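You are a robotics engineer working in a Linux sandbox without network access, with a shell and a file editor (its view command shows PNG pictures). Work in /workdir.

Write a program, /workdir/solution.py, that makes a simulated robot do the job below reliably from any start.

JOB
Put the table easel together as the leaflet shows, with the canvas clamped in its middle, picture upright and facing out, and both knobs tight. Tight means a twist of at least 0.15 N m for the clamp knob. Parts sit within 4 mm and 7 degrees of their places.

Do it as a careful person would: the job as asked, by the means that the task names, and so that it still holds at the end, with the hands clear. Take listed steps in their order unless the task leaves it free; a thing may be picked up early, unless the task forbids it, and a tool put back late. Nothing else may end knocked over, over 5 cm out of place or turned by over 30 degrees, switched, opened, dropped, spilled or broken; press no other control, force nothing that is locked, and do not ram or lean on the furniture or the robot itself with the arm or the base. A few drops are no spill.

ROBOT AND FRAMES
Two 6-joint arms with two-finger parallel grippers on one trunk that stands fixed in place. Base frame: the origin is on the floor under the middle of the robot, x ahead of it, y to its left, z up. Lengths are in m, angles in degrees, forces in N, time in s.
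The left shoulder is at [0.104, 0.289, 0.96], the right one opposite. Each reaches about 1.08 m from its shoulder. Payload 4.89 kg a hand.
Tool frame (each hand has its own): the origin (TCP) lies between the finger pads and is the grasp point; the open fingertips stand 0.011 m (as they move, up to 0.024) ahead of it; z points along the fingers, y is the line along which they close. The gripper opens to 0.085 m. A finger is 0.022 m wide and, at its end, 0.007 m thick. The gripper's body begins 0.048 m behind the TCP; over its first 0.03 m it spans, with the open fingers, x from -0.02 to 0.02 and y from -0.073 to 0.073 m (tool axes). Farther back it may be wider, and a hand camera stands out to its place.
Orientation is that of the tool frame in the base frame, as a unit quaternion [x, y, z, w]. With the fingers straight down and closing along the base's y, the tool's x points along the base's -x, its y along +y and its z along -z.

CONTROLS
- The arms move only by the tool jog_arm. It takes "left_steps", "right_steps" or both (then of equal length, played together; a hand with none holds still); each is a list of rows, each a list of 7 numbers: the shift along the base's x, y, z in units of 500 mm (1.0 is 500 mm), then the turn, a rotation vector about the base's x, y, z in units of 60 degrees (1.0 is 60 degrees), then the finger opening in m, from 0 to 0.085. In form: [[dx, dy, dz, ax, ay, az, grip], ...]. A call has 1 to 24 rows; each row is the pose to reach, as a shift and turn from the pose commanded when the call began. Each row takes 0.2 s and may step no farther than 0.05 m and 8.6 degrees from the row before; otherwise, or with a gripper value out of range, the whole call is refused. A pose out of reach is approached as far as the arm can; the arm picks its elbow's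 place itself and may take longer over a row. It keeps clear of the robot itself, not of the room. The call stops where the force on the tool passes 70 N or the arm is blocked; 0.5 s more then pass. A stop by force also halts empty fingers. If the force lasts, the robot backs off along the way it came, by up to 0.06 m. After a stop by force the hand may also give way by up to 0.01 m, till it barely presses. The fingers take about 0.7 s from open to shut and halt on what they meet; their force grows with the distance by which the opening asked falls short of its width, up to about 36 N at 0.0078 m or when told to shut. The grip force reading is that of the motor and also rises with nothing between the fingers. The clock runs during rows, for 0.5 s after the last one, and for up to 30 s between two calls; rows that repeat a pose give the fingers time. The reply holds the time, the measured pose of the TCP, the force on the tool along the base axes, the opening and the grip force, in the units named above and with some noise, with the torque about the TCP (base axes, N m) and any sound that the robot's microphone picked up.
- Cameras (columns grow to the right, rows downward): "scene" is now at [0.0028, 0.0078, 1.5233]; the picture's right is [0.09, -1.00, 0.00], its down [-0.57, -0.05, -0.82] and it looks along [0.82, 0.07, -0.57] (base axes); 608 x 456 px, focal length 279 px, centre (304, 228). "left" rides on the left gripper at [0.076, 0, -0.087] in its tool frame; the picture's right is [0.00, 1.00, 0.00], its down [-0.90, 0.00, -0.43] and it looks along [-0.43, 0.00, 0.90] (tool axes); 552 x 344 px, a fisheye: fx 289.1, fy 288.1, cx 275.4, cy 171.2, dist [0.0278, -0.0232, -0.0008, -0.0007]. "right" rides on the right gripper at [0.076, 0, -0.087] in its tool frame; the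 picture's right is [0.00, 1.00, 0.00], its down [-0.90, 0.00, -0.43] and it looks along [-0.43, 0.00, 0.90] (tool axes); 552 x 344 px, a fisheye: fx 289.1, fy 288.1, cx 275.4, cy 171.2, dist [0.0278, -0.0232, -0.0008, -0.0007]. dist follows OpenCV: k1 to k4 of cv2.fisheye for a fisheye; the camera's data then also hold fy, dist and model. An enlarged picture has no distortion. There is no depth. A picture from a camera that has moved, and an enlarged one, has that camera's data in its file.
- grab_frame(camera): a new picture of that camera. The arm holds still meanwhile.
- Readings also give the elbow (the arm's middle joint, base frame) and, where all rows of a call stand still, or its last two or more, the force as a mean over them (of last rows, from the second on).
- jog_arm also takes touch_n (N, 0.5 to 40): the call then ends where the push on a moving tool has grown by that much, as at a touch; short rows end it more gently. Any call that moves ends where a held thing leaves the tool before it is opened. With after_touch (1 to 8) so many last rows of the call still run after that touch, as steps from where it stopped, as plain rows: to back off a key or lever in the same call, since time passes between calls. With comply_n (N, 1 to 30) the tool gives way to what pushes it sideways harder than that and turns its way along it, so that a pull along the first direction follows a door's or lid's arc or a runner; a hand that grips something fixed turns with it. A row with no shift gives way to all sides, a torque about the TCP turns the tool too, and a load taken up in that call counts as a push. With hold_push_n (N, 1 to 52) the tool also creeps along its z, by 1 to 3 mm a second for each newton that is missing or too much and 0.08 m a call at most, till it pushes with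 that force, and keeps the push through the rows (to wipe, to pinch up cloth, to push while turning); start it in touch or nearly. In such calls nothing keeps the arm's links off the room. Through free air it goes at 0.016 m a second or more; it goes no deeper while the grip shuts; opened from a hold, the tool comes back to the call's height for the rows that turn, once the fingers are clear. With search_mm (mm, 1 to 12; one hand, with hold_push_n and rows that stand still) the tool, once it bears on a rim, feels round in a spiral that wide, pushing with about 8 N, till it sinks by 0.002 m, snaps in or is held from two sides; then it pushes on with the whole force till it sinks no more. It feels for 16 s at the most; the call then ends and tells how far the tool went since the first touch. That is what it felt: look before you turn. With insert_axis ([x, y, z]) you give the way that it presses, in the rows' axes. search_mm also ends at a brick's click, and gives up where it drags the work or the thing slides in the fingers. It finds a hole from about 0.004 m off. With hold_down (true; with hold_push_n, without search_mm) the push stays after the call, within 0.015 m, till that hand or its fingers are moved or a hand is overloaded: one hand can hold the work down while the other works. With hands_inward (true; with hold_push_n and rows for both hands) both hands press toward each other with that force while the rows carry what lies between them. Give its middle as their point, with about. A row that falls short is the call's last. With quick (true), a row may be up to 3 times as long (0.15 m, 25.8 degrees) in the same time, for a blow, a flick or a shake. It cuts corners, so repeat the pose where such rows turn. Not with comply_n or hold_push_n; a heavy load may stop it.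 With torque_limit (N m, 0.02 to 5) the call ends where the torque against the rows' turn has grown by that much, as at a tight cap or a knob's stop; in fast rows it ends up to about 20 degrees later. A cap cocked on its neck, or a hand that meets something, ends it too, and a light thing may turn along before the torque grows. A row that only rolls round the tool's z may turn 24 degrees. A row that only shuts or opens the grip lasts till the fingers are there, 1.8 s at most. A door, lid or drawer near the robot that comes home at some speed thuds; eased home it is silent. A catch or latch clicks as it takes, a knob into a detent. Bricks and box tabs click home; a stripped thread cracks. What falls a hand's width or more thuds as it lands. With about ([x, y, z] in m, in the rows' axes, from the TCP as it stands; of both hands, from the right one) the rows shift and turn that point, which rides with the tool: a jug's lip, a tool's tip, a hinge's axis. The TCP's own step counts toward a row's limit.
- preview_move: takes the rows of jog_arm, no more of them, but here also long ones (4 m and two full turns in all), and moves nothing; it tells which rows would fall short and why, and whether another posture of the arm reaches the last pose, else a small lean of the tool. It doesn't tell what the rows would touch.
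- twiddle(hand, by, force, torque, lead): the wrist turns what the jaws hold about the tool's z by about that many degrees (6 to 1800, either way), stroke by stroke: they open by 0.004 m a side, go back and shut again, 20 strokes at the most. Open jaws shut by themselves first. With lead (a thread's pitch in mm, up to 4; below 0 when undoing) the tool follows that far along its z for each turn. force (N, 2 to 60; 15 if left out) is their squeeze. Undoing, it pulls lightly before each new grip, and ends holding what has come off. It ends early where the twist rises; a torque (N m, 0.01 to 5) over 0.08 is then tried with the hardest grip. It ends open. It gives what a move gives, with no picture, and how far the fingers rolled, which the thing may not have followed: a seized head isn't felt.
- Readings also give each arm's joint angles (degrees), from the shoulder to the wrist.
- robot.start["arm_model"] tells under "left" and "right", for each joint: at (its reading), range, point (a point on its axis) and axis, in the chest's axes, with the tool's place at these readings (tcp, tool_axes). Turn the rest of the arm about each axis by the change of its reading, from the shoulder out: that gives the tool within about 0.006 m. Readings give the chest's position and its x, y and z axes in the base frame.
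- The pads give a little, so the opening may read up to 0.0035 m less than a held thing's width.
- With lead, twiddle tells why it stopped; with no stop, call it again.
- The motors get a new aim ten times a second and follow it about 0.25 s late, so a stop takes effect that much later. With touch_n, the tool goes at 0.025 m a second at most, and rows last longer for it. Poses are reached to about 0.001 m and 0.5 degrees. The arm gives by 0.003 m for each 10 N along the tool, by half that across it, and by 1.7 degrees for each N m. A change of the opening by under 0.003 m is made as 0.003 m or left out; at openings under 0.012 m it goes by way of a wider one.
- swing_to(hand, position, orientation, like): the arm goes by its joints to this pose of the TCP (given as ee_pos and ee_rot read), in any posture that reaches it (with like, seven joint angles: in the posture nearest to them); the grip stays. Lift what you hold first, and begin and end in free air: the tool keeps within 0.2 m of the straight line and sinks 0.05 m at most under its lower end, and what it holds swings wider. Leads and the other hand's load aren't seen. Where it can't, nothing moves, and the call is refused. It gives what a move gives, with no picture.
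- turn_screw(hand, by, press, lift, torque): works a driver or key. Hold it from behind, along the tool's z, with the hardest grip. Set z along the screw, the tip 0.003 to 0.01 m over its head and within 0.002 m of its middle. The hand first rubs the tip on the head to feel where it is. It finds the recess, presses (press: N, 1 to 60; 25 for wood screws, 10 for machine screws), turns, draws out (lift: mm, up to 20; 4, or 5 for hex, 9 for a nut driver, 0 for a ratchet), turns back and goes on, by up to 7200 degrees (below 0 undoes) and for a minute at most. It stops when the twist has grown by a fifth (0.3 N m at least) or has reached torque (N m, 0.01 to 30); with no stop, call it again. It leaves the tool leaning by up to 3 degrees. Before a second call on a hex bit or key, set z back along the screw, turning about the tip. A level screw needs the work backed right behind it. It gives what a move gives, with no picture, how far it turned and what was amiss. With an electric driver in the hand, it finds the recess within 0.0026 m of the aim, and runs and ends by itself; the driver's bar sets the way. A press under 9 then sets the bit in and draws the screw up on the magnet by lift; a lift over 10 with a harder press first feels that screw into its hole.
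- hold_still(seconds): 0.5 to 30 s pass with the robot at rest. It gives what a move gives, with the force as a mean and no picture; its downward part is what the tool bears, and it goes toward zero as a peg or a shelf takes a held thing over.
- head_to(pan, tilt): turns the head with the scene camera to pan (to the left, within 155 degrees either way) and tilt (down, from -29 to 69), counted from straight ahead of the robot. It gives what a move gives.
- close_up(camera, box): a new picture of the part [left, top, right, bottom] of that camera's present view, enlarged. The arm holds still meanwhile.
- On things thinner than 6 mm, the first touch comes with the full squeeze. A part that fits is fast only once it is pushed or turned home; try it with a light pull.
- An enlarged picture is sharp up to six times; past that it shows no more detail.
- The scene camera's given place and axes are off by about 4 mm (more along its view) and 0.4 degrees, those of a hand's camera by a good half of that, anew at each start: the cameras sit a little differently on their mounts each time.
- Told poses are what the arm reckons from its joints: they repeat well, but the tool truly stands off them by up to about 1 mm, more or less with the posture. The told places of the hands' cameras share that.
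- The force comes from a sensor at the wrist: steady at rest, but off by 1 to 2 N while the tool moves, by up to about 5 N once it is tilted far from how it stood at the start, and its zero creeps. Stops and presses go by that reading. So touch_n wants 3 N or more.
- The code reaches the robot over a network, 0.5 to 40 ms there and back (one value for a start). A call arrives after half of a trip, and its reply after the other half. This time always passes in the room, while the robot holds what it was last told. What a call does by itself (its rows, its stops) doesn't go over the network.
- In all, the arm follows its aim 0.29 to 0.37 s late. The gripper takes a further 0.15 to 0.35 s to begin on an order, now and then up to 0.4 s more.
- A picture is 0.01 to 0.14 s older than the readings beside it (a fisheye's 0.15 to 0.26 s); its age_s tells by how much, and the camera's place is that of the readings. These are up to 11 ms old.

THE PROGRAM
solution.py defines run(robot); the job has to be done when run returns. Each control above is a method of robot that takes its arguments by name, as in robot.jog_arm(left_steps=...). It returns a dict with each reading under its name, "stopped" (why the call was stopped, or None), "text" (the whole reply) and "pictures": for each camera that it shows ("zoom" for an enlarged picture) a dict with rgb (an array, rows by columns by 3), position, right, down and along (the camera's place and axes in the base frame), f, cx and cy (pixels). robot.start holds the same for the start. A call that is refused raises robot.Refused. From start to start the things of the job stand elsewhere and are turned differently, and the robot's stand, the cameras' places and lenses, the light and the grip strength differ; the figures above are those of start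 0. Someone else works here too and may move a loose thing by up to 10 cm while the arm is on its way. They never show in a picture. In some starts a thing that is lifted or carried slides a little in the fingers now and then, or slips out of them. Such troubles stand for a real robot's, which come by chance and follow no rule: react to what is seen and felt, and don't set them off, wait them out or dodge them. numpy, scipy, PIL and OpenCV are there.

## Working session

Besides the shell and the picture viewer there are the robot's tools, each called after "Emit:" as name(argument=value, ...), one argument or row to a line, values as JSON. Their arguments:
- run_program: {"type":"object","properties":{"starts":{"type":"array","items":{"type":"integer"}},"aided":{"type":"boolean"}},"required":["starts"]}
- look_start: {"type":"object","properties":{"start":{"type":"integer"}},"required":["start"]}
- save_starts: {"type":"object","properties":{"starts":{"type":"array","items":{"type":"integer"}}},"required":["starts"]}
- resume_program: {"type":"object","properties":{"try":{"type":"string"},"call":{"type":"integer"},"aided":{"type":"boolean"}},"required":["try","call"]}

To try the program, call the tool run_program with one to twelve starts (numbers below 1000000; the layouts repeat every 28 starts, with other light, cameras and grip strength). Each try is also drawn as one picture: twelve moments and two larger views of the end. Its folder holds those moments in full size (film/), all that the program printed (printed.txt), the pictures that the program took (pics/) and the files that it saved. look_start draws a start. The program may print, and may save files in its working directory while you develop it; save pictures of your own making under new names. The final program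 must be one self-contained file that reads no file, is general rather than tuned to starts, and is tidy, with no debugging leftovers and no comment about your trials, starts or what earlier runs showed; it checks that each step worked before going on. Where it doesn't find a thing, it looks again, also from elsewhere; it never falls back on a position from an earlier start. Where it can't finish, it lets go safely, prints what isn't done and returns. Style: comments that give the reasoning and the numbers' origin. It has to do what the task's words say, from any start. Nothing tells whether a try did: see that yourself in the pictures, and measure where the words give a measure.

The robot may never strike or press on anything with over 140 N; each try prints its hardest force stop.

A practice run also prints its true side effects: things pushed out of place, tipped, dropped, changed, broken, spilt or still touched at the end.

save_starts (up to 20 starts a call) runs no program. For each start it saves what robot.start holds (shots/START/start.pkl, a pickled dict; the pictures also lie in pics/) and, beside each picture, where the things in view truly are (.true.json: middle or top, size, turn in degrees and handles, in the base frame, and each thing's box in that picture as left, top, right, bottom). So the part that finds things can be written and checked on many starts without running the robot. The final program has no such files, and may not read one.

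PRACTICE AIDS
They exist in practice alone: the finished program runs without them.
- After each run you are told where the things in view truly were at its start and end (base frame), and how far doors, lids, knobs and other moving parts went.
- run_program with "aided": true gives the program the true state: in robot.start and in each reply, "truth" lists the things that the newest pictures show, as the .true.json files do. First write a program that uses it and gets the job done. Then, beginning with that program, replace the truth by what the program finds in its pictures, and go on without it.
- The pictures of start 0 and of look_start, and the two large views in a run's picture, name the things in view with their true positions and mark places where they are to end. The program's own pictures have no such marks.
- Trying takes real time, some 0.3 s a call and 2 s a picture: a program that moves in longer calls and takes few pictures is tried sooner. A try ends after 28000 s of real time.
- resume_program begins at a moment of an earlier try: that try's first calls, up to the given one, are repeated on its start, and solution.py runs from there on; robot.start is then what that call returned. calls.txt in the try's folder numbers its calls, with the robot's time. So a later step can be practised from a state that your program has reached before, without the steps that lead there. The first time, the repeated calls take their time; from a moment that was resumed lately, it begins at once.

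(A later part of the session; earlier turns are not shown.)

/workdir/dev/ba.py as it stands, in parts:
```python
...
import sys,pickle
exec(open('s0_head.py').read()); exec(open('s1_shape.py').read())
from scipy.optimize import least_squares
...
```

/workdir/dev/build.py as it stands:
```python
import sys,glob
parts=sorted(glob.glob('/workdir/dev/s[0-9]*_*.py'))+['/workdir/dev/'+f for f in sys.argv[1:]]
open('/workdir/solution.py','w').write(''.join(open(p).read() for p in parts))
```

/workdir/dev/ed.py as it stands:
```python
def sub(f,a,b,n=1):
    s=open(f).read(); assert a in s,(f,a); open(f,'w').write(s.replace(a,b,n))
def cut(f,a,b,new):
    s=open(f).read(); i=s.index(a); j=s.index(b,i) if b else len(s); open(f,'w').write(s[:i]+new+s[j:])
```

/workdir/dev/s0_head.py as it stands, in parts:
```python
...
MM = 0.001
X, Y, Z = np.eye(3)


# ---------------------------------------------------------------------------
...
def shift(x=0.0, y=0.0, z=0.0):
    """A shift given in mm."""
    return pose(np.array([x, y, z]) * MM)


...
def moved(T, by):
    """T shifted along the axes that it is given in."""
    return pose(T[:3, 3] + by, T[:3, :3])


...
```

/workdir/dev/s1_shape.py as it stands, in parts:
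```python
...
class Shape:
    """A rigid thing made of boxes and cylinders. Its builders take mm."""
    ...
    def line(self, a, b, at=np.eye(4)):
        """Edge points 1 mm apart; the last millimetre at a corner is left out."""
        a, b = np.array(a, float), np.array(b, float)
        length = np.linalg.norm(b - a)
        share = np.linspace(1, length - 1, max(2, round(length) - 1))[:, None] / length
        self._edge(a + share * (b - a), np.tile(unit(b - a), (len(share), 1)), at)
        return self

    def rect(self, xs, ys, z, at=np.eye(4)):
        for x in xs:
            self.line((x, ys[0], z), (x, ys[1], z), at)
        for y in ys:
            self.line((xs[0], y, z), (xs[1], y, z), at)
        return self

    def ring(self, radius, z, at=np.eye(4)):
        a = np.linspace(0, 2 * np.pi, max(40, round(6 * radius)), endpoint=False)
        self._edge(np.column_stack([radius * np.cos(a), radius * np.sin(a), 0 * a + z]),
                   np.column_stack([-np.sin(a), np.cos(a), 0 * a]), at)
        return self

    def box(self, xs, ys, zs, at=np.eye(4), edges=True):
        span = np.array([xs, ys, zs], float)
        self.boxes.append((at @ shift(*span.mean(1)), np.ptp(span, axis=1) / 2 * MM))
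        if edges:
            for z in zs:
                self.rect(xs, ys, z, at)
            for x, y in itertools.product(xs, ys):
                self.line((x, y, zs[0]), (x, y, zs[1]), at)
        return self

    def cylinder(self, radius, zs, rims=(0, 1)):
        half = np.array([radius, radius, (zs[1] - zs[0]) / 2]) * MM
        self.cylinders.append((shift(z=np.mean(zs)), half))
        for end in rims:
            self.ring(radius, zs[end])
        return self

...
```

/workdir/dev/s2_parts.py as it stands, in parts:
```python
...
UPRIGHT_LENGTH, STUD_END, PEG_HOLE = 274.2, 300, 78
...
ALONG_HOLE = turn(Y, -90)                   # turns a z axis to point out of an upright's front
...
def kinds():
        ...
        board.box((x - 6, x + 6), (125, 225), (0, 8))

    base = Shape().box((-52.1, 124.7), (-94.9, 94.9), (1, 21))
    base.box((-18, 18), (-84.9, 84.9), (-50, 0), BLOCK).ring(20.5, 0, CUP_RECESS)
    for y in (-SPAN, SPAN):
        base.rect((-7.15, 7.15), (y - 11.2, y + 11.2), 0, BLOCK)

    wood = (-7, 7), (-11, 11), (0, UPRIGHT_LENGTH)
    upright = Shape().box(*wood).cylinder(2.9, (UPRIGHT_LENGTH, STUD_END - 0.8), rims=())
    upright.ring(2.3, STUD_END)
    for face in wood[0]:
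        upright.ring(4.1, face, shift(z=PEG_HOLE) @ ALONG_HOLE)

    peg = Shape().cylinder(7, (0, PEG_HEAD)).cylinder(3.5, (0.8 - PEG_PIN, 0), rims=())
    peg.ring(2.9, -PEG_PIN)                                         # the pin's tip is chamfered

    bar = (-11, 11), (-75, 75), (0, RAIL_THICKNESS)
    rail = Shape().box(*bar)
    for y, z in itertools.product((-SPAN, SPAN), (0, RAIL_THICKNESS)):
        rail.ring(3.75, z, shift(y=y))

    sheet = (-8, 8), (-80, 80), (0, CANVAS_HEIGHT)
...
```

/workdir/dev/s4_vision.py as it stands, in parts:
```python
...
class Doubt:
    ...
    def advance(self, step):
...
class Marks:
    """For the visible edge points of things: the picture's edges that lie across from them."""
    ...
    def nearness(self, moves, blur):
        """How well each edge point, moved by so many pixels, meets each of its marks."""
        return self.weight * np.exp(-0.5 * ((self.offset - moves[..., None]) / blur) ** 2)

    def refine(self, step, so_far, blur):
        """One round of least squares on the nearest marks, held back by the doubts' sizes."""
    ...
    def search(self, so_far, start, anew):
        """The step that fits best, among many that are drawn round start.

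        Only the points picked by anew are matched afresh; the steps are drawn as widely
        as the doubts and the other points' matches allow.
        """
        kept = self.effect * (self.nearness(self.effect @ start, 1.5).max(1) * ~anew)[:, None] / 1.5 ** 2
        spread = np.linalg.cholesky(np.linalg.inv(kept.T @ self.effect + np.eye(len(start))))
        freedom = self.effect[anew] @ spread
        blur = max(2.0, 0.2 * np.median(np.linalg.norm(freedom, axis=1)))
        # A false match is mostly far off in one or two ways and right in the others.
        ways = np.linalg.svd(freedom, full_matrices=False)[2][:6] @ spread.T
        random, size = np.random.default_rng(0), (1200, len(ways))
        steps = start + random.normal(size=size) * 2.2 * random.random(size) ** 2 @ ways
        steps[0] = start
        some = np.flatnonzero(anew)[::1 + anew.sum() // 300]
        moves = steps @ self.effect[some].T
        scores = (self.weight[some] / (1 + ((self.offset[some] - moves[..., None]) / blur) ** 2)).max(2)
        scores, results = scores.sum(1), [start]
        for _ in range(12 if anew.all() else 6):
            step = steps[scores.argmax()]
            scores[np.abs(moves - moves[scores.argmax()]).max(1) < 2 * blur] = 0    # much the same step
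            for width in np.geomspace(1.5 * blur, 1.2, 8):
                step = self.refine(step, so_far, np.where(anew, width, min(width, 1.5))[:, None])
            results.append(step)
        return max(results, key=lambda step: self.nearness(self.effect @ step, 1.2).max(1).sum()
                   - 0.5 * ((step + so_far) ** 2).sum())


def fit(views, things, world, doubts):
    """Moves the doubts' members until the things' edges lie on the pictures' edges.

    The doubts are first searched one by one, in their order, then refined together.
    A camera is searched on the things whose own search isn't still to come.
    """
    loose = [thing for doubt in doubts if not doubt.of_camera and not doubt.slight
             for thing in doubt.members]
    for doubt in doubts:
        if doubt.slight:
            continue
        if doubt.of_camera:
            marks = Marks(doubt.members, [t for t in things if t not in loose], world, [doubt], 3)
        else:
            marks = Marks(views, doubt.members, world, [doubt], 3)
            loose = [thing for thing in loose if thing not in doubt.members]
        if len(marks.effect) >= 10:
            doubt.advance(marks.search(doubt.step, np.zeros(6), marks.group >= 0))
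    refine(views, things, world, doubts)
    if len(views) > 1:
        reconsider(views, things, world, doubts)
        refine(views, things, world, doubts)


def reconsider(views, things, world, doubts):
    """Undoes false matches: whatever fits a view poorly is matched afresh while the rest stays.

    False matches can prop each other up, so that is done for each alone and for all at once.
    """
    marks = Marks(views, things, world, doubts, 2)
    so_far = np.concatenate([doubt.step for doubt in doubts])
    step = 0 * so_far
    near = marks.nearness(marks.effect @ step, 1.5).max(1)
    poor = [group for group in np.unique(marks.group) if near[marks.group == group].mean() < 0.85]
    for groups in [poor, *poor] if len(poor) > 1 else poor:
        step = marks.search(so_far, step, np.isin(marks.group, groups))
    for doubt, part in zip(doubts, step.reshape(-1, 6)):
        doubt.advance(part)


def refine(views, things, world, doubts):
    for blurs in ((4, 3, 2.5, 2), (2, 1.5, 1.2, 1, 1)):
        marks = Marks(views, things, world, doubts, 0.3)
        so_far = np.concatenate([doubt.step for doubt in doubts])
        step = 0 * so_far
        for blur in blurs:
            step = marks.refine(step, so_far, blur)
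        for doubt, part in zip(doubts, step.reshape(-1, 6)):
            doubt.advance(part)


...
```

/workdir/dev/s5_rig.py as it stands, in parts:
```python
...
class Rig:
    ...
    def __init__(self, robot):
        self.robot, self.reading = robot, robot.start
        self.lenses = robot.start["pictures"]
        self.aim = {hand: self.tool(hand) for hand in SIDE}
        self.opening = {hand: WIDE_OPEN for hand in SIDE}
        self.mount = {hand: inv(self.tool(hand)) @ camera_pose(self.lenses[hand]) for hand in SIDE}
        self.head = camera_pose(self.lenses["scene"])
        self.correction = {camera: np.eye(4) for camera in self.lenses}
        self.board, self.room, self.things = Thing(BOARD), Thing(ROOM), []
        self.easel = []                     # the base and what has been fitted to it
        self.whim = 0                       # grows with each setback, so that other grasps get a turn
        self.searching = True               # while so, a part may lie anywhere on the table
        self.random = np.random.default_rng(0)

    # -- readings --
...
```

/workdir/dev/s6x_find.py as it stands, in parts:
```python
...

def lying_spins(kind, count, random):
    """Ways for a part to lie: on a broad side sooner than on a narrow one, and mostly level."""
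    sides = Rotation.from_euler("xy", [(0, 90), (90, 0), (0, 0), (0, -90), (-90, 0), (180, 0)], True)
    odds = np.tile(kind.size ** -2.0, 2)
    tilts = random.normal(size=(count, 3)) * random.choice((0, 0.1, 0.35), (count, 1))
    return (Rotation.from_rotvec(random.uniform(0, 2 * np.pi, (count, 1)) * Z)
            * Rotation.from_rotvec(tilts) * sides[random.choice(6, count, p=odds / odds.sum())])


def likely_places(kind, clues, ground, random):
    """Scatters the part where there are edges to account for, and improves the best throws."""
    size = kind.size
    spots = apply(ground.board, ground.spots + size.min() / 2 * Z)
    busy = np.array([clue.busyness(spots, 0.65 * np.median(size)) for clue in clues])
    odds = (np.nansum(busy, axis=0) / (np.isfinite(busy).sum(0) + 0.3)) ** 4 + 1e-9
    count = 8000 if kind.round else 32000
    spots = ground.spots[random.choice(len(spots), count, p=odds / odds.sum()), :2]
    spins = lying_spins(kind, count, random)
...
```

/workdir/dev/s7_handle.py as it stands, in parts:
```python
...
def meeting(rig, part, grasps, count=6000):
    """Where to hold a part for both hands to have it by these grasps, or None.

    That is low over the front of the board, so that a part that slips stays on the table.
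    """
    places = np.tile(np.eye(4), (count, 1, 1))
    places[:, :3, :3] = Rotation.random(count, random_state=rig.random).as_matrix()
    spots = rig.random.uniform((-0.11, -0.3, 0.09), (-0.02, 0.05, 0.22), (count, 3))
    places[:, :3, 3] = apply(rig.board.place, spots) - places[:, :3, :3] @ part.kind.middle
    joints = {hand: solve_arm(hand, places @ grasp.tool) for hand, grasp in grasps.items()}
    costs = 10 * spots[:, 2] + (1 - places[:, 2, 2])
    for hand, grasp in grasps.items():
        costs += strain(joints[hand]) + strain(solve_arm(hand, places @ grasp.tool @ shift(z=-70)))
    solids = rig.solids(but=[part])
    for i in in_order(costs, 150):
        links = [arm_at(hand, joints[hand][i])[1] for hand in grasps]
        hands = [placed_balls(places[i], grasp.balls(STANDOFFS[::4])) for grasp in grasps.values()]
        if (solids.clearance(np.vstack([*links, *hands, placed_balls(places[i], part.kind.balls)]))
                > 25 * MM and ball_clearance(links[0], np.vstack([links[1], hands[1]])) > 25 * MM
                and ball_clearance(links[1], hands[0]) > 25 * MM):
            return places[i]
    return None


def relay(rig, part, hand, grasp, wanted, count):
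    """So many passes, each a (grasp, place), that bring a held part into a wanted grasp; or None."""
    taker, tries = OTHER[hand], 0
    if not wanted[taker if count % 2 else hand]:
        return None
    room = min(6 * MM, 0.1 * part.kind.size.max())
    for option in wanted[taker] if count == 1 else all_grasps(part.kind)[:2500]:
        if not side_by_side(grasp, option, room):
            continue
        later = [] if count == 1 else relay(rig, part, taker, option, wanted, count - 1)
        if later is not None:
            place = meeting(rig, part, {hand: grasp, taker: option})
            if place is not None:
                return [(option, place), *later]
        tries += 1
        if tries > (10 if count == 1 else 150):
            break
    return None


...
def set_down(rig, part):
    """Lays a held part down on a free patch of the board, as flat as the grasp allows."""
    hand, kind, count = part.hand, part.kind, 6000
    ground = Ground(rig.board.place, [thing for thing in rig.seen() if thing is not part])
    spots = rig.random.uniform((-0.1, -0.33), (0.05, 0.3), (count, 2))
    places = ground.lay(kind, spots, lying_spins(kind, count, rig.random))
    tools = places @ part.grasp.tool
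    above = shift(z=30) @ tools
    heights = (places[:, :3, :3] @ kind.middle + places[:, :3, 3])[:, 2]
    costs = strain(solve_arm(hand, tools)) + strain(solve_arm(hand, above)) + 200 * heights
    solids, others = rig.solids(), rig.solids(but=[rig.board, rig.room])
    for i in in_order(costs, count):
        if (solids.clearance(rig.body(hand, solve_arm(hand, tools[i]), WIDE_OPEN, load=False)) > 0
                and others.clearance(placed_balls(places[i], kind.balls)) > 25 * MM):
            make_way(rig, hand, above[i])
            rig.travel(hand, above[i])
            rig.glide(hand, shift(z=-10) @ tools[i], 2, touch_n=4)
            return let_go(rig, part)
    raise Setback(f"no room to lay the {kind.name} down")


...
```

View /workdir/pics/m.png

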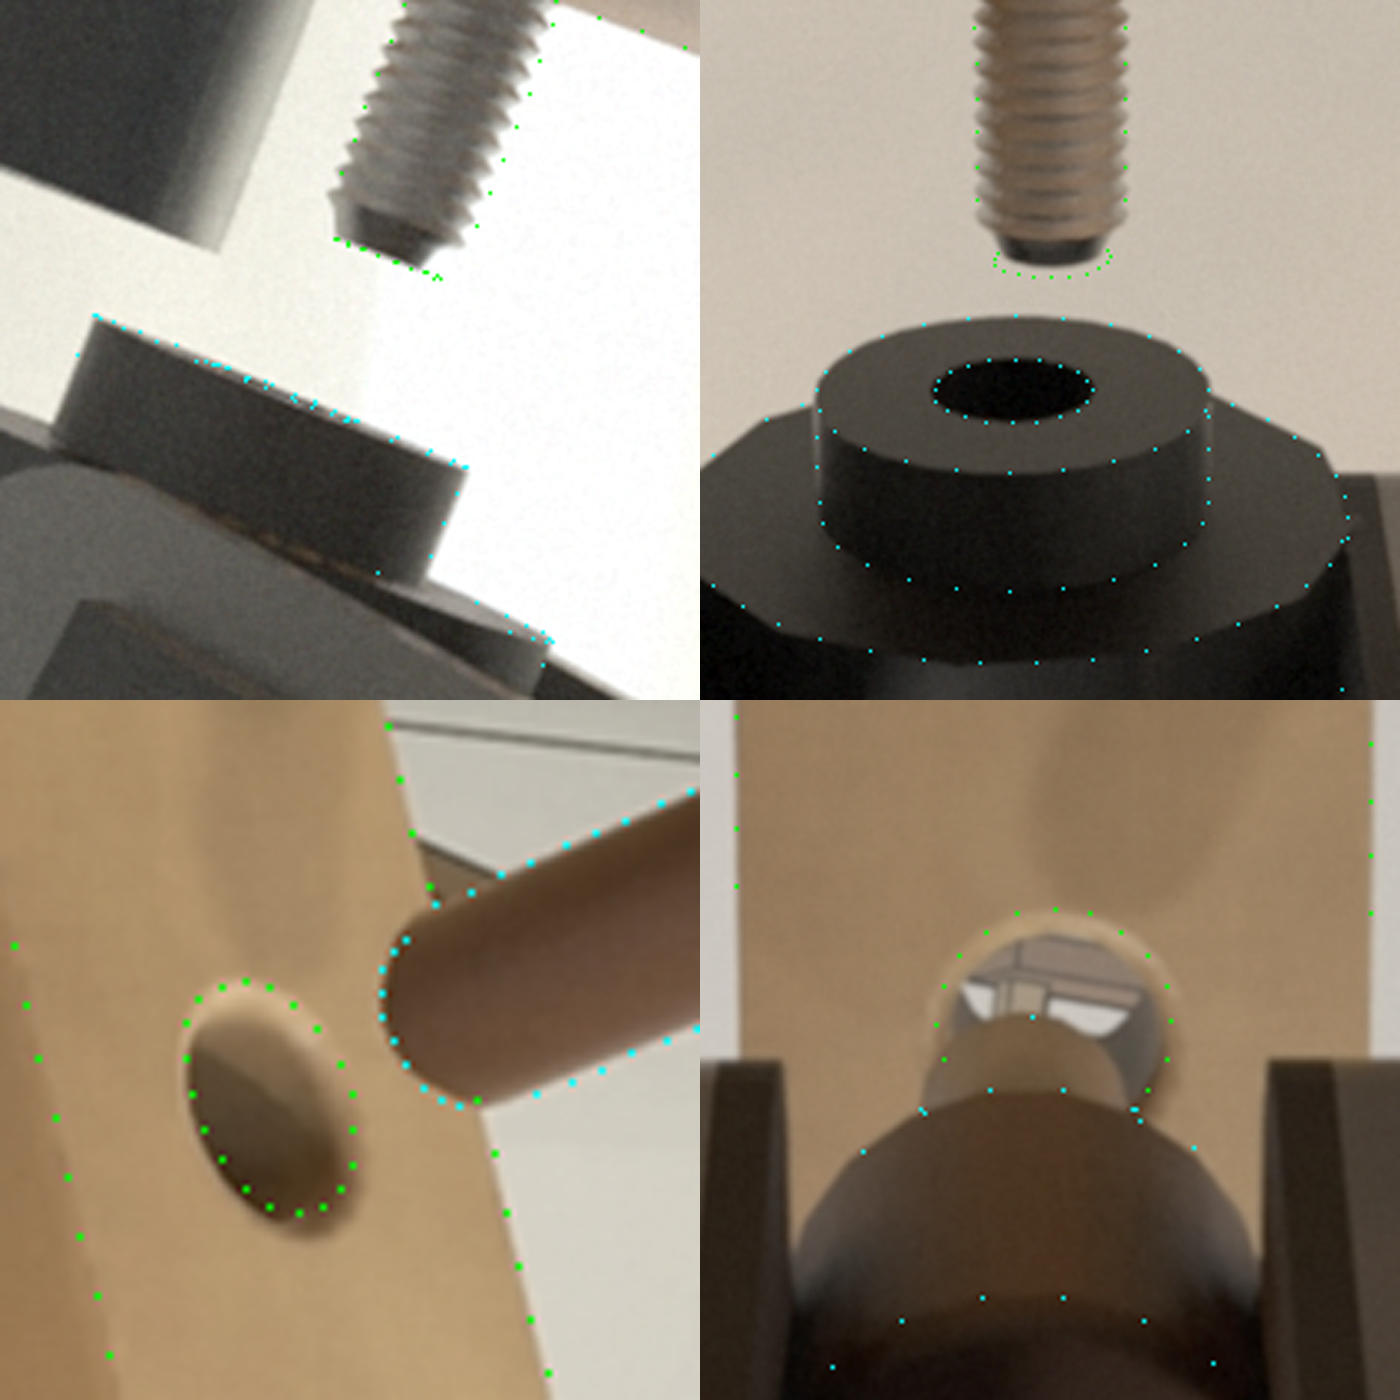

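```bash
cd /workdir/dev; cat > /tmp/e.py <<'E'
from ed import *
f='s2_parts.py'
cut(f,'    upright = Shape().box(*wood)','    peg = Shape()','''    upright = Shape().outline(*wood).cylinder(2.8, (UPRIGHT_LENGTH, STUD_END - 1), rims=())
    upright.ring(1.85, STUD_END)
    # The peg's hole is chamfered; the solid is thinner there so as not to hide the inner rim.
    for half, zs in ((7, (0, PEG_HOLE - 6)), (6, (PEG_HOLE - 6, PEG_HOLE + 6)),
                     (7, (PEG_HOLE + 6, UPRIGHT_LENGTH))):
        upright.box((-half, half), wood[1], zs, edges=False)
    for side, (radius, depth) in itertools.product((-1, 1), ((4.5, 7), (3.7, 6.2))):
        upright.ring(radius, side * depth, shift(z=PEG_HOLE) @ ALONG_HOLE)

''')
f='s1_shape.py'
cut(f,'    def box(self, xs','    def cylinder(','''    def outline(self, xs, ys, zs, at=np.eye(4)):
        """The twelve edges of a box."""
        for z in zs:
            self.rect(xs, ys, z, at)
        for x, y in itertools.product(xs, ys):
            self.line((x, y, zs[0]), (x, y, zs[1]), at)
        return self

    def box(self, xs, ys, zs, at=np.eye(4), edges=True):
        span = np.array([xs, ys, zs], float)
        self.boxes.append((at @ shift(*span.mean(1)), np.ptp(span, axis=1) / 2 * MM))
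        return self.outline(xs, ys, zs, at) if edges else self

''')
E
PYTHONPATH=. python3 /tmp/e.py; python3 build.py dbg.py; python3 q9.py '021_*/r*_knob.pkl' '021_*/r*_peg.pkl' | sed 's/  */ /g' | tee /tmp/new_fit.txt
```

```text
start56/r097_knob [ 1.51 -0.54 19.71] r[-0.48 0.62 -0.28] | 0.95(137)/0.90(284) 0.96(178)/0.93(283) 0.00(0)/0.82(34) 2.4s
start58/r109_knob [ 0.65 0.23 21.55] r[-0.31 0.09 -0.12] | 0.91(118)/0.84(318) 0.96(181)/0.94(307) 0.00(0)/0.88(43) 2.3s
start58/r112_knob [-2.51 0.3 19.01] r[-0.2 -0.06 0.14] | 0.88(132)/0.84(314) 0.96(181)/0.96(297) 0.00(0)/0.84(40) 2.1s
start58/r128_knob [-1.86 -1.07 21.04] r[ 0.59 -0.43 0.25] | 0.96(93)/0.83(214) 0.95(206)/0.95(201) 0.00(0)/0.92(148) 2.4s
start58/r131_knob [ 0.27 1.3 19.7 ] r[-0.16 -0.54 -0.17] | 0.96(94)/0.85(228) 0.94(207)/0.94(194) 0.00(0)/0.92(119) 2.4s
start58/r134_knob [-1.95 -0.06 19.8 ] r[-0.29 -0.54 -0.16] | 0.94(101)/0.85(195) 0.95(210)/0.95(198) 0.00(0)/0.92(149) 2.4s
start58/r140_knob [ 1.57 -1.64 20.27] r[0.08 1.33 0.45] | 0.96(107)/0.85(189) 0.92(210)/0.95(196) 0.00(0)/0.91(148) 2.6s
start58/r143_knob [ 2.41 0.27 19.93] r[0.32 0.73 0.5 ] | 0.96(106)/0.85(204) 0.94(215)/0.93(200) 0.00(0)/0.92(147) 2.6s
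start58/r146_knob [-2.44 -0.77 20.17] r[-0.05 -0.46 0.44] | 0.98(108)/0.83(189) 0.94(215)/0.96(166) 0.00(0)/0.92(136) 2.1s
start60/r105_knob [ 1.15 -0.1 20.91] r[ 0.2 -0.07 -0.4 ] | 0.92(121)/0.90(291) 0.95(204)/0.91(189) 0.00(0)/0.97(16) 2.0s
start60/r115_knob [-1.83 -1.69 21.14] r[-0.82 -1. -0.13] | 0.95(153)/0.90(224) 0.98(163)/0.89(306) 0.85(31)/0.81(120) 2.9s
start68/r116_knob [-4.87 0.05 20.09] r[-0.29 -0.99 0.33] | 0.95(121)/0.94(268) 0.94(210)/0.94(242) 0.00(0)/0.91(49) 2.3s
start68/r119_knob [-0.76 -0.47 19.02] r[-0.29 0.01 -0.28] | 0.96(120)/0.93(268) 0.94(208)/0.94(238) 0.00(0)/0.93(49) 2.4s
start68/r136_knob [-3.15 0.77 20.19] r[ 0.2 -0.04 0.67] | 0.93(112)/0.94(245) 0.92(213)/0.96(235) 0.00(0)/0.87(101) 2.5s
start56/r037_peg [-0.9 -0.72 31.58] r[-0.4 -1.81 -0.27] | 0.74(58)/0.86(450) 0.96(37)/0.90(95) 0.00(0)/0.75(266) 3.2s
start56/r044_peg [-0.42 -1.09 31.84] r[-0.37 -1.27 0.19] | 0.84(74)/0.92(487) 0.89(35)/0.85(104) 0.56(10)/0.82(444) 4.2s
start58/r045_peg [ 0.47 -1.37 32.06] r[-0.56 -1.18 0.04] | 0.79(69)/0.86(464) 0.93(35)/0.91(111) 0.00(0)/0.64(264) 2.5s
start58/r048_peg [ 0.37 -0.64 30.58] r[0.41 0.88 0.33] | 0.84(67)/0.84(453) 0.60(47)/0.91(104) 0.00(0)/0.68(246) 3.6s
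start58/r051_peg [ 0.01 -1.19 30.69] r[-0.02 -1.27 0.43] | 0.81(64)/0.84(478) 0.94(34)/0.91(108) 0.00(0)/0.66(258) 3.0s
start58/r058_peg [ 0.14 0.04 29.89] r[ 0.16 -0.44 -0.02] | 0.54(71)/0.87(518) 0.93(43)/0.88(101) 0.42(10)/0.85(468) 6.8s
start59/r042_peg [-0.23 -0.11 31.91] r[-0.53 -1.54 0.1 ] | 0.83(67)/0.79(496) 0.93(34)/0.90(100) 0.00(0)/0.74(230) 2.7s
start59/r045_peg [-0.53 0.06 29.9 ] r[-0.41 -1.95 0.34] | 0.83(69)/0.79(490) 0.95(35)/0.91(98) 0.00(0)/0.74(229) 3.1s
start59/r048_peg [-0.08 -0.43 30.46] r[-0.28 -0.19 -0.74] | 0.84(67)/0.79(495) 0.95(36)/0.92(107) 0.00(0)/0.74(224) 2.8s
start60/r040_peg [-1.03 -1.02 32.45] r[ 0.5 -1.45 -0.27] | 0.82(65)/0.89(472) 0.93(36)/0.89(98) 0.00(0)/0.66(207) 2.8s
start60/r043_peg [-0.51 0.33 29.62] r[ 0.31 -0.36 -0.15] | 0.84(64)/0.90(481) 0.92(36)/0.87(96) 0.00(0)/0.65(217) 2.5s
start60/r050_peg [-0.76 -0.69 31.42] r[-0.42 -0.89 -0.1 ] | 0.84(70)/0.92(521) 0.93(36)/0.86(98) 0.45(7)/0.70(414) 2.7s
start65/r037_peg [-0.15 -0.35 33.12] r[ 0.41 -1.47 0.06] | 0.83(64)/0.76(474) 0.96(34)/0.88(103) 0.00(0)/0.85(186) 2.5s
start65/r044_peg [-0.22 -0.31 31.8 ] r[-0.06 -1.07 -0.01] | 0.88(63)/0.81(483) 0.96(36)/0.88(95) 0.00(0)/0.78(396) 3.1s
start68/r037_peg [-0.32 -1.44 29.91] r[ 0.42 -1.79 0. ] | 0.85(71)/0.93(474) 0.88(37)/0.90(111) 0.00(0)/0.84(184) 2.2s
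start68/r044_peg [-0.2 -0.54 31.16] r[ 0.07 -0.94 -0.01] | 0.91(61)/0.93(487) 0.90(44)/0.90(109) 0.00(0)/0.81(399) 2.0s
start68/r047_peg [-0.34 -0.41 30.12] r[ 0.24 -0.99 0.19] | 0.87(68)/0.93(511) 0.92(41)/0.90(110) 0.00(0)/0.79(396) 2.8s
start68/r050_peg [-0.02 -0.67 30.44] r[ 0.52 0.6 -0.01] | 0.91(56)/0.94(461) 0.91(40)/0.90(106) 0.00(0)/0.80(394) 2.3s
```

```bash
cd /workdir/dev; cat > /tmp/e.py <<'E'
from ed import *
f='s4_vision.py'
sub(f,'''    if len(views) > 1:
        reconsider(views, things, world, doubts)
        refine(views, things, world, doubts)
''','''    for enough in (0.85, 0.7, 0.7) if len(views) > 1 else ():
        if reconsider(views, things, world, doubts, enough):
            refine(views, things, world, doubts)
''')
cut(f,'def reconsider(','def refine(views','''def reconsider(views, things, world, doubts, enough):
    """Undoes false matches: what fits a view less than enough is matched afresh, the rest staying.

    False matches can prop each other up, so that is done for all at once and for each alone.
    Tells whether anything was moved.
    """
    marks = Marks(views, things, world, doubts, 2)
    so_far = np.concatenate([doubt.step for doubt in doubts])
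    step = 0 * so_far
    near = marks.nearness(marks.effect @ step, 1.5).max(1)
    poor = [group for group in np.unique(marks.group) if near[marks.group == group].mean() < enough]
    for groups in [poor, *poor] if len(poor) > 1 else poor:
        step = marks.search(so_far, step, np.isin(marks.group, groups))
    for doubt, part in zip(doubts, step.reshape(-1, 6)):
        doubt.advance(part)
    return step.any()


''')
sub(f,'''        random, size = np.random.default_rng(0), (1200, len(ways))
        steps = start + random.normal(size=size) * 2.2 * random.random(size) ** 2 @ ways
''','''        size = 1200, len(ways)
        steps = start + RANDOM.normal(size=size) * 2.2 * RANDOM.random(size) ** 2 @ ways
''')
sub('s0_head.py','X, Y, Z = np.eye(3)\n','X, Y, Z = np.eye(3)\nRANDOM = np.random.default_rng(0)\n')
import re
for f in ('s5_rig.py','s6x_find.py','s7_handle.py'):
    s=open(f).read()
    s=s.replace("        self.random = np.random.default_rng(0)\n","")
    s=s.replace(", rig.random)",")").replace(", count, random)",", count)").replace("ground, random)","ground)")
    s=s.replace("rig.random","RANDOM").replace("self.random","RANDOM")
    s=re.sub(r'(?<![.\w])random\.(normal|choice|uniform)',r'RANDOM.\1',s)
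    open(f,'w').write(s)
E
PYTHONPATH=. python3 /tmp/e.py; grep -n -i "random" s[0-9]*_*.py | cut -c1-150; python3 build.py dbg.py; python3 q9.py '021_*/r*_peg.pkl' '021_start58/r*_peg.pkl' '021_start58/r*_peg.pkl' | sed 's/  */ /g' | tee /tmp/new_fit.txt
```

```text
s0_head.py:13:RANDOM = np.random.default_rng(0)
s4_vision.py:196:        steps = start + RANDOM.normal(size=size) * 2.2 * RANDOM.random(size) ** 2 @ ways
s5_rig.py:150:        """Joint angles to pass through: straight if that is free, else by random stations."""
s5_rig.py:185:                off = RANDOM.normal(size=6) * spread * (0.6, 0.7, 1, 1.3, 1, 1.3)
s5_rig.py:186:                share = np.clip(RANDOM.uniform(-0.3, 1.3), 0, 1)
s5_rig.py:236:        along = unit(unit(direction) + RANDOM.normal(size=(count, 3))
s5_rig.py:237:                     * RANDOM.uniform(0, 0.6, (count, 1)))
s5_rig.py:238:        right = unit(np.cross(along, RANDOM.normal(size=(count, 3))))
s5_rig.py:239:        distance = RANDOM.choice(distances, count)
s6x_find.py:6:SIDES = Rotation.random(150, random_state=0).apply(Z)       # directions to see a part from
s6x_find.py:123:    tilts = RANDOM.normal(size=(count, 3)) * RANDOM.choice((0, 0.1, 0.35), (count, 1))
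s6x_find.py:124:    return (Rotation.from_rotvec(RANDOM.uniform(0, 2 * np.pi, (count, 1)) * Z)
s6x_find.py:125:            * Rotation.from_rotvec(tilts) * sides[RANDOM.choice(6, count, p=odds / odds.sum())])
s6x_find.py:135:    spots = ground.spots[RANDOM.choice(len(spots), count, p=odds / odds.sum()), :2]
s6x_find.py:150:        steps = RANDOM.normal(size=(len(parents), 5)) * RANDOM.uniform(0, 2 * blur, (len(parents), 1))
s7_handle.py:92:    places[:, :3, :3] = Rotation.random(count, random_state=RANDOM).as_matrix()
s7_handle.py:93:    spots = RANDOM.uniform((-0.11, -0.3, 0.09), (-0.02, 0.05, 0.22), (count, 3))
s7_handle.py:161:    costs += rig.whim * RANDOM.random(len(costs))
s7_handle.py:302:    spots = RANDOM.uniform((-0.1, -0.33), (0.05, 0.3), (count, 2))
start56/r037_peg [-0.92 -0.69 31.57] r[-0.35 -1.74 -0.26] | 0.76(59)/0.86(452) 0.95(37)/0.90(95) 0.00(0)/0.76(266) 3.7s
start56/r044_peg [-0.42 -1.08 31.83] r[-0.37 -1.26 0.19] | 0.84(74)/0.92(487) 0.89(35)/0.85(104) 0.56(10)/0.82(444) 4.0s
start58/r045_peg [ 0.47 -1.38 32.06] r[-0.55 -1.18 0.04] | 0.79(69)/0.85(466) 0.93(35)/0.91(111) 0.00(0)/0.63(264) 5.6s
start58/r048_peg [ 0.06 -0.74 30.77] r[ 0.3 -1.71 0.35] | 0.79(68)/0.84(457) 0.93(37)/0.91(106) 0.00(0)/0.68(247) 5.0s
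start58/r051_peg [ 0.01 -1.16 30.66] r[ 0.06 -1.24 0.44] | 0.81(64)/0.84(478) 0.94(34)/0.91(108) 0.00(0)/0.66(258) 4.6s
start58/r058_peg [-0.17 0.14 31.46] r[ 0.45 -1.05 -0.01] | 0.85(66)/0.88(523) 0.91(37)/0.87(103) 0.46(10)/0.85(472) 4.7s
start59/r042_peg [-0.22 -0.11 31.92] r[-0.54 -1.54 0.09] | 0.83(67)/0.79(497) 0.93(34)/0.90(100) 0.00(0)/0.74(230) 3.5s
start59/r045_peg [-0.53 0.06 29.9 ] r[-0.41 -1.95 0.34] | 0.83(69)/0.79(488) 0.95(35)/0.91(98) 0.00(0)/0.75(229) 4.6s
start59/r048_peg [-0.08 -0.44 30.46] r[-0.29 -0.19 -0.74] | 0.84(67)/0.79(495) 0.95(36)/0.92(107) 0.00(0)/0.74(224) 3.8s
start60/r040_peg [-1.03 -1.01 32.45] r[ 0.49 -1.46 -0.27] | 0.82(65)/0.89(473) 0.93(36)/0.89(98) 0.00(0)/0.67(207) 4.4s
start60/r043_peg [-0.51 0.33 29.62] r[ 0.31 -0.36 -0.15] | 0.84(64)/0.90(481) 0.92(36)/0.87(96) 0.00(0)/0.65(217) 3.9s
start60/r050_peg [-0.77 -0.69 31.43] r[-0.43 -0.88 -0.11] | 0.85(70)/0.93(520) 0.93(36)/0.86(98) 0.45(7)/0.70(413) 3.9s
start65/r037_peg [-0.16 -0.36 33.12] r[ 0.42 -1.46 0.06] | 0.83(64)/0.76(473) 0.96(34)/0.88(103) 0.00(0)/0.85(186) 4.7s
start65/r044_peg [-0.22 -0.31 31.8 ] r[-0.06 -1.07 -0.01] | 0.88(63)/0.80(483) 0.96(36)/0.88(95) 0.00(0)/0.78(395) 3.0s
start68/r037_peg [-0.32 -1.43 29.92] r[ 0.41 -1.79 0.01] | 0.85(71)/0.93(475) 0.88(37)/0.91(111) 0.00(0)/0.84(184) 2.9s
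start68/r044_peg [-0.19 -0.55 31.16] r[ 0.08 -0.94 -0.01] | 0.91(61)/0.93(487) 0.90(44)/0.91(109) 0.00(0)/0.81(399) 4.3s
start68/r047_peg [-0.34 -0.41 30.13] r[ 0.24 -0.99 0.18] | 0.87(68)/0.93(511) 0.92(41)/0.90(110) 0.00(0)/0.79(396) 3.9s
start68/r050_peg [-0.02 -0.66 30.44] r[ 0.53 0.6 -0.01] | 0.91(56)/0.94(461) 0.91(40)/0.90(106) 0.00(0)/0.80(394) 3.7s
start58/r045_peg [ 0.47 -1.37 32.07] r[-0.56 -1.18 0.04] | 0.79(69)/0.85(465) 0.93(35)/0.91(111) 0.00(0)/0.64(264) 4.9s
start58/r048_peg [ 0.07 -0.78 30.79] r[ 0.14 -1.73 0.36] | 0.79(68)/0.84(456) 0.94(36)/0.90(107) 0.00(0)/0.69(247) 4.3s
start58/r051_peg [ 0.01 -1.15 30.66] r[ 0.05 -1.22 0.44] | 0.81(64)/0.84(478) 0.94(34)/0.91(108) 0.00(0)/0.65(258) 4.8s
start58/r058_peg [-0.19 0.17 31.44] r[ 0.54 -1.03 -0.01] | 0.85(66)/0.88(522) 0.93(36)/0.88(103) 0.49(10)/0.85(472) 4.3s
start58/r045_peg [ 0.47 -1.37 32.06] r[-0.56 -1.18 0.04] | 0.79(69)/0.86(463) 0.93(35)/0.91(111) 0.00(0)/0.64(264) 5.1s
start58/r048_peg [ 0.06 -0.79 30.82] r[ 0.14 -1.77 0.36] | 0.79(68)/0.84(456) 0.94(36)/0.90(107) 0.00(0)/0.68(248) 4.0s
start58/r051_peg [ 0.01 -1.15 30.66] r[ 0.05 -1.22 0.43] | 0.81(64)/0.84(478) 0.94(34)/0.91(108) 0.00(0)/0.65(258) 5.2s
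start58/r058_peg [-0.17 0.14 31.46] r[ 0.43 -1.03 -0.01] | 0.85(66)/0.88(522) 0.91(37)/0.88(103) 0.46(10)/0.85(471) 10.6s
```

```bash
cd /workdir/dev; (python3 q9.py '021_start5*/r*_ledge.pkl' '021_start5*/r*_clamp.pkl' '021_start5*/r*_canvas.pkl' '021_start5*/r*_cup.pkl' '021_start5*/r*_top_rail.pkl' '021_start5*/r*_upright.pkl' > /tmp/a.txt &  python3 q9.py '021_start6*/r*_ledge.pkl' '021_start6*/r*_clamp.pkl' '021_start6*/r*_canvas.pkl' '021_start6*/r*_cup.pkl' '021_start6*/r*_top_rail.pkl' '021_start6*/r*_upright.pkl' > /tmp/b.txt; wait); cat /tmp/a.txt /tmp/b.txt | sed 's/  */ /g'
```

```text
start56/r055_ledge [ -1.88 -1.32 224.2 ] r[ 0.07 -0.03 -0.98] | 0.92(296)/0.91(454) 0.97(173)/0.86(387) 0.84(127)/0.81(148) 3.3s
start56/r058_ledge [ 0.2 -0.02 200.21] r[-0.1 -0.15 0.15] | 0.89(351)/0.92(328) 0.97(179)/0.90(313) 0.83(167)/0.80(138) 5.0s
start58/r069_ledge [ -1.37 -2.59 225.33] r[-0.28 -0.01 -1.27] | 0.89(325)/0.84(464) 0.98(174)/0.87(362) 0.85(209)/0.78(174) 3.7s
start58/r072_ledge [ 0.51 1.28 200.09] r[-0.01 0.53 0.49] | 0.91(284)/0.89(361) 0.98(172)/0.88(284) 0.85(212)/0.83(145) 3.2s
start56/r076_clamp [-0.11 -0.16 78.4 ] r[0.18 0.12 0.65] | 0.88(307)/0.90(281) 0.97(208)/0.83(206) 0.95(77)/0.75(68) 3.6s
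start56/r079_clamp [ 0.6 0.18 54.09] r[-0.28 -0.15 -0.28] | 0.93(325)/0.95(170) 0.96(213)/0.92(144) 0.91(124)/0.69(33) 2.6s
start58/r088_clamp [ 0.96 -0.49 79.34] r[ 0.08 -0.09 -0.66] | 0.86(320)/0.85(288) 0.95(212)/0.86(206) 0.92(114)/0.73(86) 4.9s
start58/r091_clamp [ 1.26 -0.29 53.76] r[ 0. -0.3 0.11] | 0.89(330)/0.90(155) 0.95(212)/0.86(138) 0.93(187)/0.66(38) 5.1s
start56/r065_canvas [-11.92 -1.38 24.19] r[-0.3 0.06 0.15] | 0.93(133)/0.66(502) 0.92(168)/0.86(345) 0.85(162)/0.79(244) 11.8s
start58/r079_canvas [-11.18 -1.57 23.81] r[-0.26 0.84 -0.02] | 0.91(135)/0.72(499) 0.88(167)/0.81(353) 0.84(204)/0.79(208) 12.9s
start58/r157_cup [-0.8 -3.97 20.95] r[-0.05 -0.27 2.16] | 0.80(141)/0.77(223) 0.77(175)/0.94(138) 0.85(36)/0.62(170) 3.7s
start58/r160_cup [ 0.09 -0.55 19.62] r[0.18 0.96 0.11] | 0.78(145)/0.78(231) 0.80(170)/0.96(137) 0.79(50)/0.65(189) 3.0s
start56/r090_top_rail [ 3.9 1.43 35.58] r[-0.04 -0.34 -0.01] | 0.93(212)/0.89(216) 0.97(167)/0.82(179) 0.95(64)/0.75(57) 3.1s
start58/r102_top_rail [-0.05 0.45 36.94] r[ 0.02 0.05 -1.63] | 0.84(210)/0.85(217) 0.95(185)/0.84(183) 0.95(98)/0.65(75) 4.2s
start56/r023_upright [ 0.32 1.23 51.2 ] r[-0.07 0.8 -0.15] | 0.95(151)/0.92(418) 0.99(108)/0.00(0) 0.62(15)/0.75(138) 1.6s
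start56/r030_upright [ 0.98 1.62 53.43] r[ 0.28 0.2 -0.18] | 0.96(138)/0.94(347) 0.96(108)/0.00(0) 0.77(72)/0.81(261) 1.8s
start58/r031_upright [ 1.72 1.73 53.49] r[ 0.11 -0.31 -0.6 ] | 0.88(138)/0.88(406) 0.99(110)/0.00(0) 0.53(5)/0.86(178) 2.4s
start58/r038_upright [ 1.85 0.78 52.7 ] r[ 0.15 -0.03 0.01] | 0.94(147)/0.90(345) 0.98(110)/0.00(0) 0.76(62)/0.76(329) 2.0s
start59/r028_upright [ 1.41 1.37 52.19] r[ 0.16 -0.15 0.09] | 0.87(136)/0.87(405) 1.00(108)/0.00(0) 0.00(0)/0.74(165) 2.1s
start59/r035_upright [ 1.39 0.4 51.74] r[0.16 0.16 0.51] | 0.89(143)/0.90(343) 0.99(108)/0.00(0) 0.59(51)/0.76(270) 3.1s
start60/r061_ledge [ 0.54 -1.03 225.43] r[-0.08 -0.68 -0.54] | 0.89(287)/0.83(412) 0.99(169)/0.89(377) 0.83(127)/0.77(144) 4.1s
start60/r064_ledge [ -0.22 -0.7 200.27] r[ 0.37 -0.02 -0.18] | 0.78(393)/0.91(282) 0.98(172)/0.89(301) 0.85(145)/0.78(126) 4.5s
start65/r055_ledge [ -2.07 -1.22 225.56] r[ 0.6 -0.63 -0.76] | 0.87(277)/0.81(474) 0.99(177)/0.84(364) 0.86(170)/0.95(109) 4.6s
start65/r058_ledge [ 0.61 -0.4 200.43] r[-0.16 -0.18 -0.19] | 0.85(342)/0.86(337) 0.97(176)/0.81(287) 0.82(193)/0.93(119) 7.8s
start68/r061_ledge [ -1.47 -1.54 225.33] r[ 0.47 -0.23 -0.33] | 0.94(293)/0.90(457) 0.98(179)/0.87(388) 0.78(160)/0.87(128) 3.7s
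start68/r064_ledge [ 0.56 -0.28 200.05] r[-0.21 -0.19 0.19] | 0.89(291)/0.93(333) 0.98(171)/0.90(302) 0.83(201)/0.90(117) 2.3s
start60/r082_clamp [ 0.89 0.31 78.52] r[-0.18 0.16 -0.68] | 0.94(304)/0.89(288) 0.94(200)/0.88(209) 0.94(72)/0.75(61) 3.6s
start60/r085_clamp [ 1.04 -0.45 54.58] r[-0.32 -0.66 -0.49] | 0.95(322)/0.91(169) 0.95(212)/0.87(145) 0.91(117)/0.69(29) 3.3s
start68/r082_clamp [-0.18 -1.9 78.69] r[ 0.21 -0.23 0.24] | 0.87(297)/0.91(265) 0.96(212)/0.82(213) 0.92(130)/0.86(38) 3.1s
start68/r085_clamp [ 0.99 -0.36 54.26] r[ 0.27 -0.41 -0.47] | 0.89(302)/0.95(146) 0.97(209)/0.93(136) 0.91(150)/0.87(27) 3.5s
start60/r071_canvas [-11.48 -1.33 24.59] r[-0.07 0.31 -0.18] | 0.92(132)/0.68(506) 0.94(173)/0.85(357) 0.85(138)/0.75(253) 12.9s
start65/r065_canvas [-11.81 -1.63 23.35] r[-0.49 -0.05 0.47] | 0.92(137)/0.73(502) 0.92(171)/0.80(368) 0.82(164)/0.83(225) 8.9s
start68/r073_canvas [-13.24 0.67 23.6 ] r[ 0.97 -5.61 0.66] | 0.85(136)/0.74(504) 0.91(91)/0.88(606) 0.86(183)/0.86(113) 7.0s
start60/r147_cup [ 0.87 -3.57 20.3 ] r[ 0.02 -0.05 3.55] | 0.88(203)/0.84(245) 0.89(222)/0.96(95) 0.80(55)/0.74(119) 1.9s
start60/r150_cup [-0.01 0.38 19.83] r[ 0.26 0.06 -0.04] | 0.91(193)/0.85(253) 0.90(230)/0.96(133) 0.78(60)/0.72(115) 1.9s
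start68/r146_cup [ 1.92 -1.64 20.73] r[ 0.47 -0.1 1.28] | 0.89(173)/0.80(239) 0.84(135)/0.97(139) 0.91(11)/0.73(152) 1.7s
start60/r096_top_rail [ 1.28 -0.28 35.97] r[-0.09 -0.06 -0.3 ] | 0.91(218)/0.87(219) 0.97(172)/0.84(181) 0.94(80)/0.74(55) 3.2s
start68/r096_top_rail [ 2.57 -0.27 35.81] r[0.1 0.72 1.43] | 0.90(213)/0.89(211) 0.98(160)/0.85(181) 0.93(101)/0.82(28) 5.6s
start60/r023_upright [ 1.84 0.6 51.11] r[ 0.03 -0.3 -0.06] | 0.97(145)/0.92(396) 0.99(108)/0.00(0) 0.68(17)/0.70(127) 1.6s
start60/r026_upright [ 1.37 -0.36 54.29] r[-0.08 -0.5 -0.17] | 0.95(136)/0.88(432) 0.99(108)/0.00(0) 0.63(16)/0.71(127) 2.3s
start60/r033_upright [ 1.7 -0.21 50.99] r[0.12 0.22 0.29] | 0.96(148)/0.95(334) 0.98(108)/0.00(0) 0.71(85)/0.72(233) 1.4s
start65/r023_upright [ 1.28 2.27 52.37] r[0.44 0.24 0.6 ] | 0.86(137)/0.86(401) 1.00(104)/0.00(0) 0.90(11)/0.87(55) 2.0s
start65/r030_upright [ 1.48 1.47 54.14] r[0.28 0.14 0.16] | 0.85(142)/0.89(347) 0.99(104)/0.00(0) 0.59(34)/0.77(232) 3.1s
start68/r023_upright [ 2.82 1.69 51.41] r[ 0.28 -0.17 0.08] | 0.95(140)/0.93(406) 0.99(106)/0.00(0) 0.00(0)/0.76(139) 1.6s
start68/r030_upright [ 1.07 -0.23 51.9 ] r[-0.18 0.03 0.1 ] | 0.98(152)/0.95(340) 0.99(106)/0.00(0) 0.56(52)/0.82(277) 2.0s
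```

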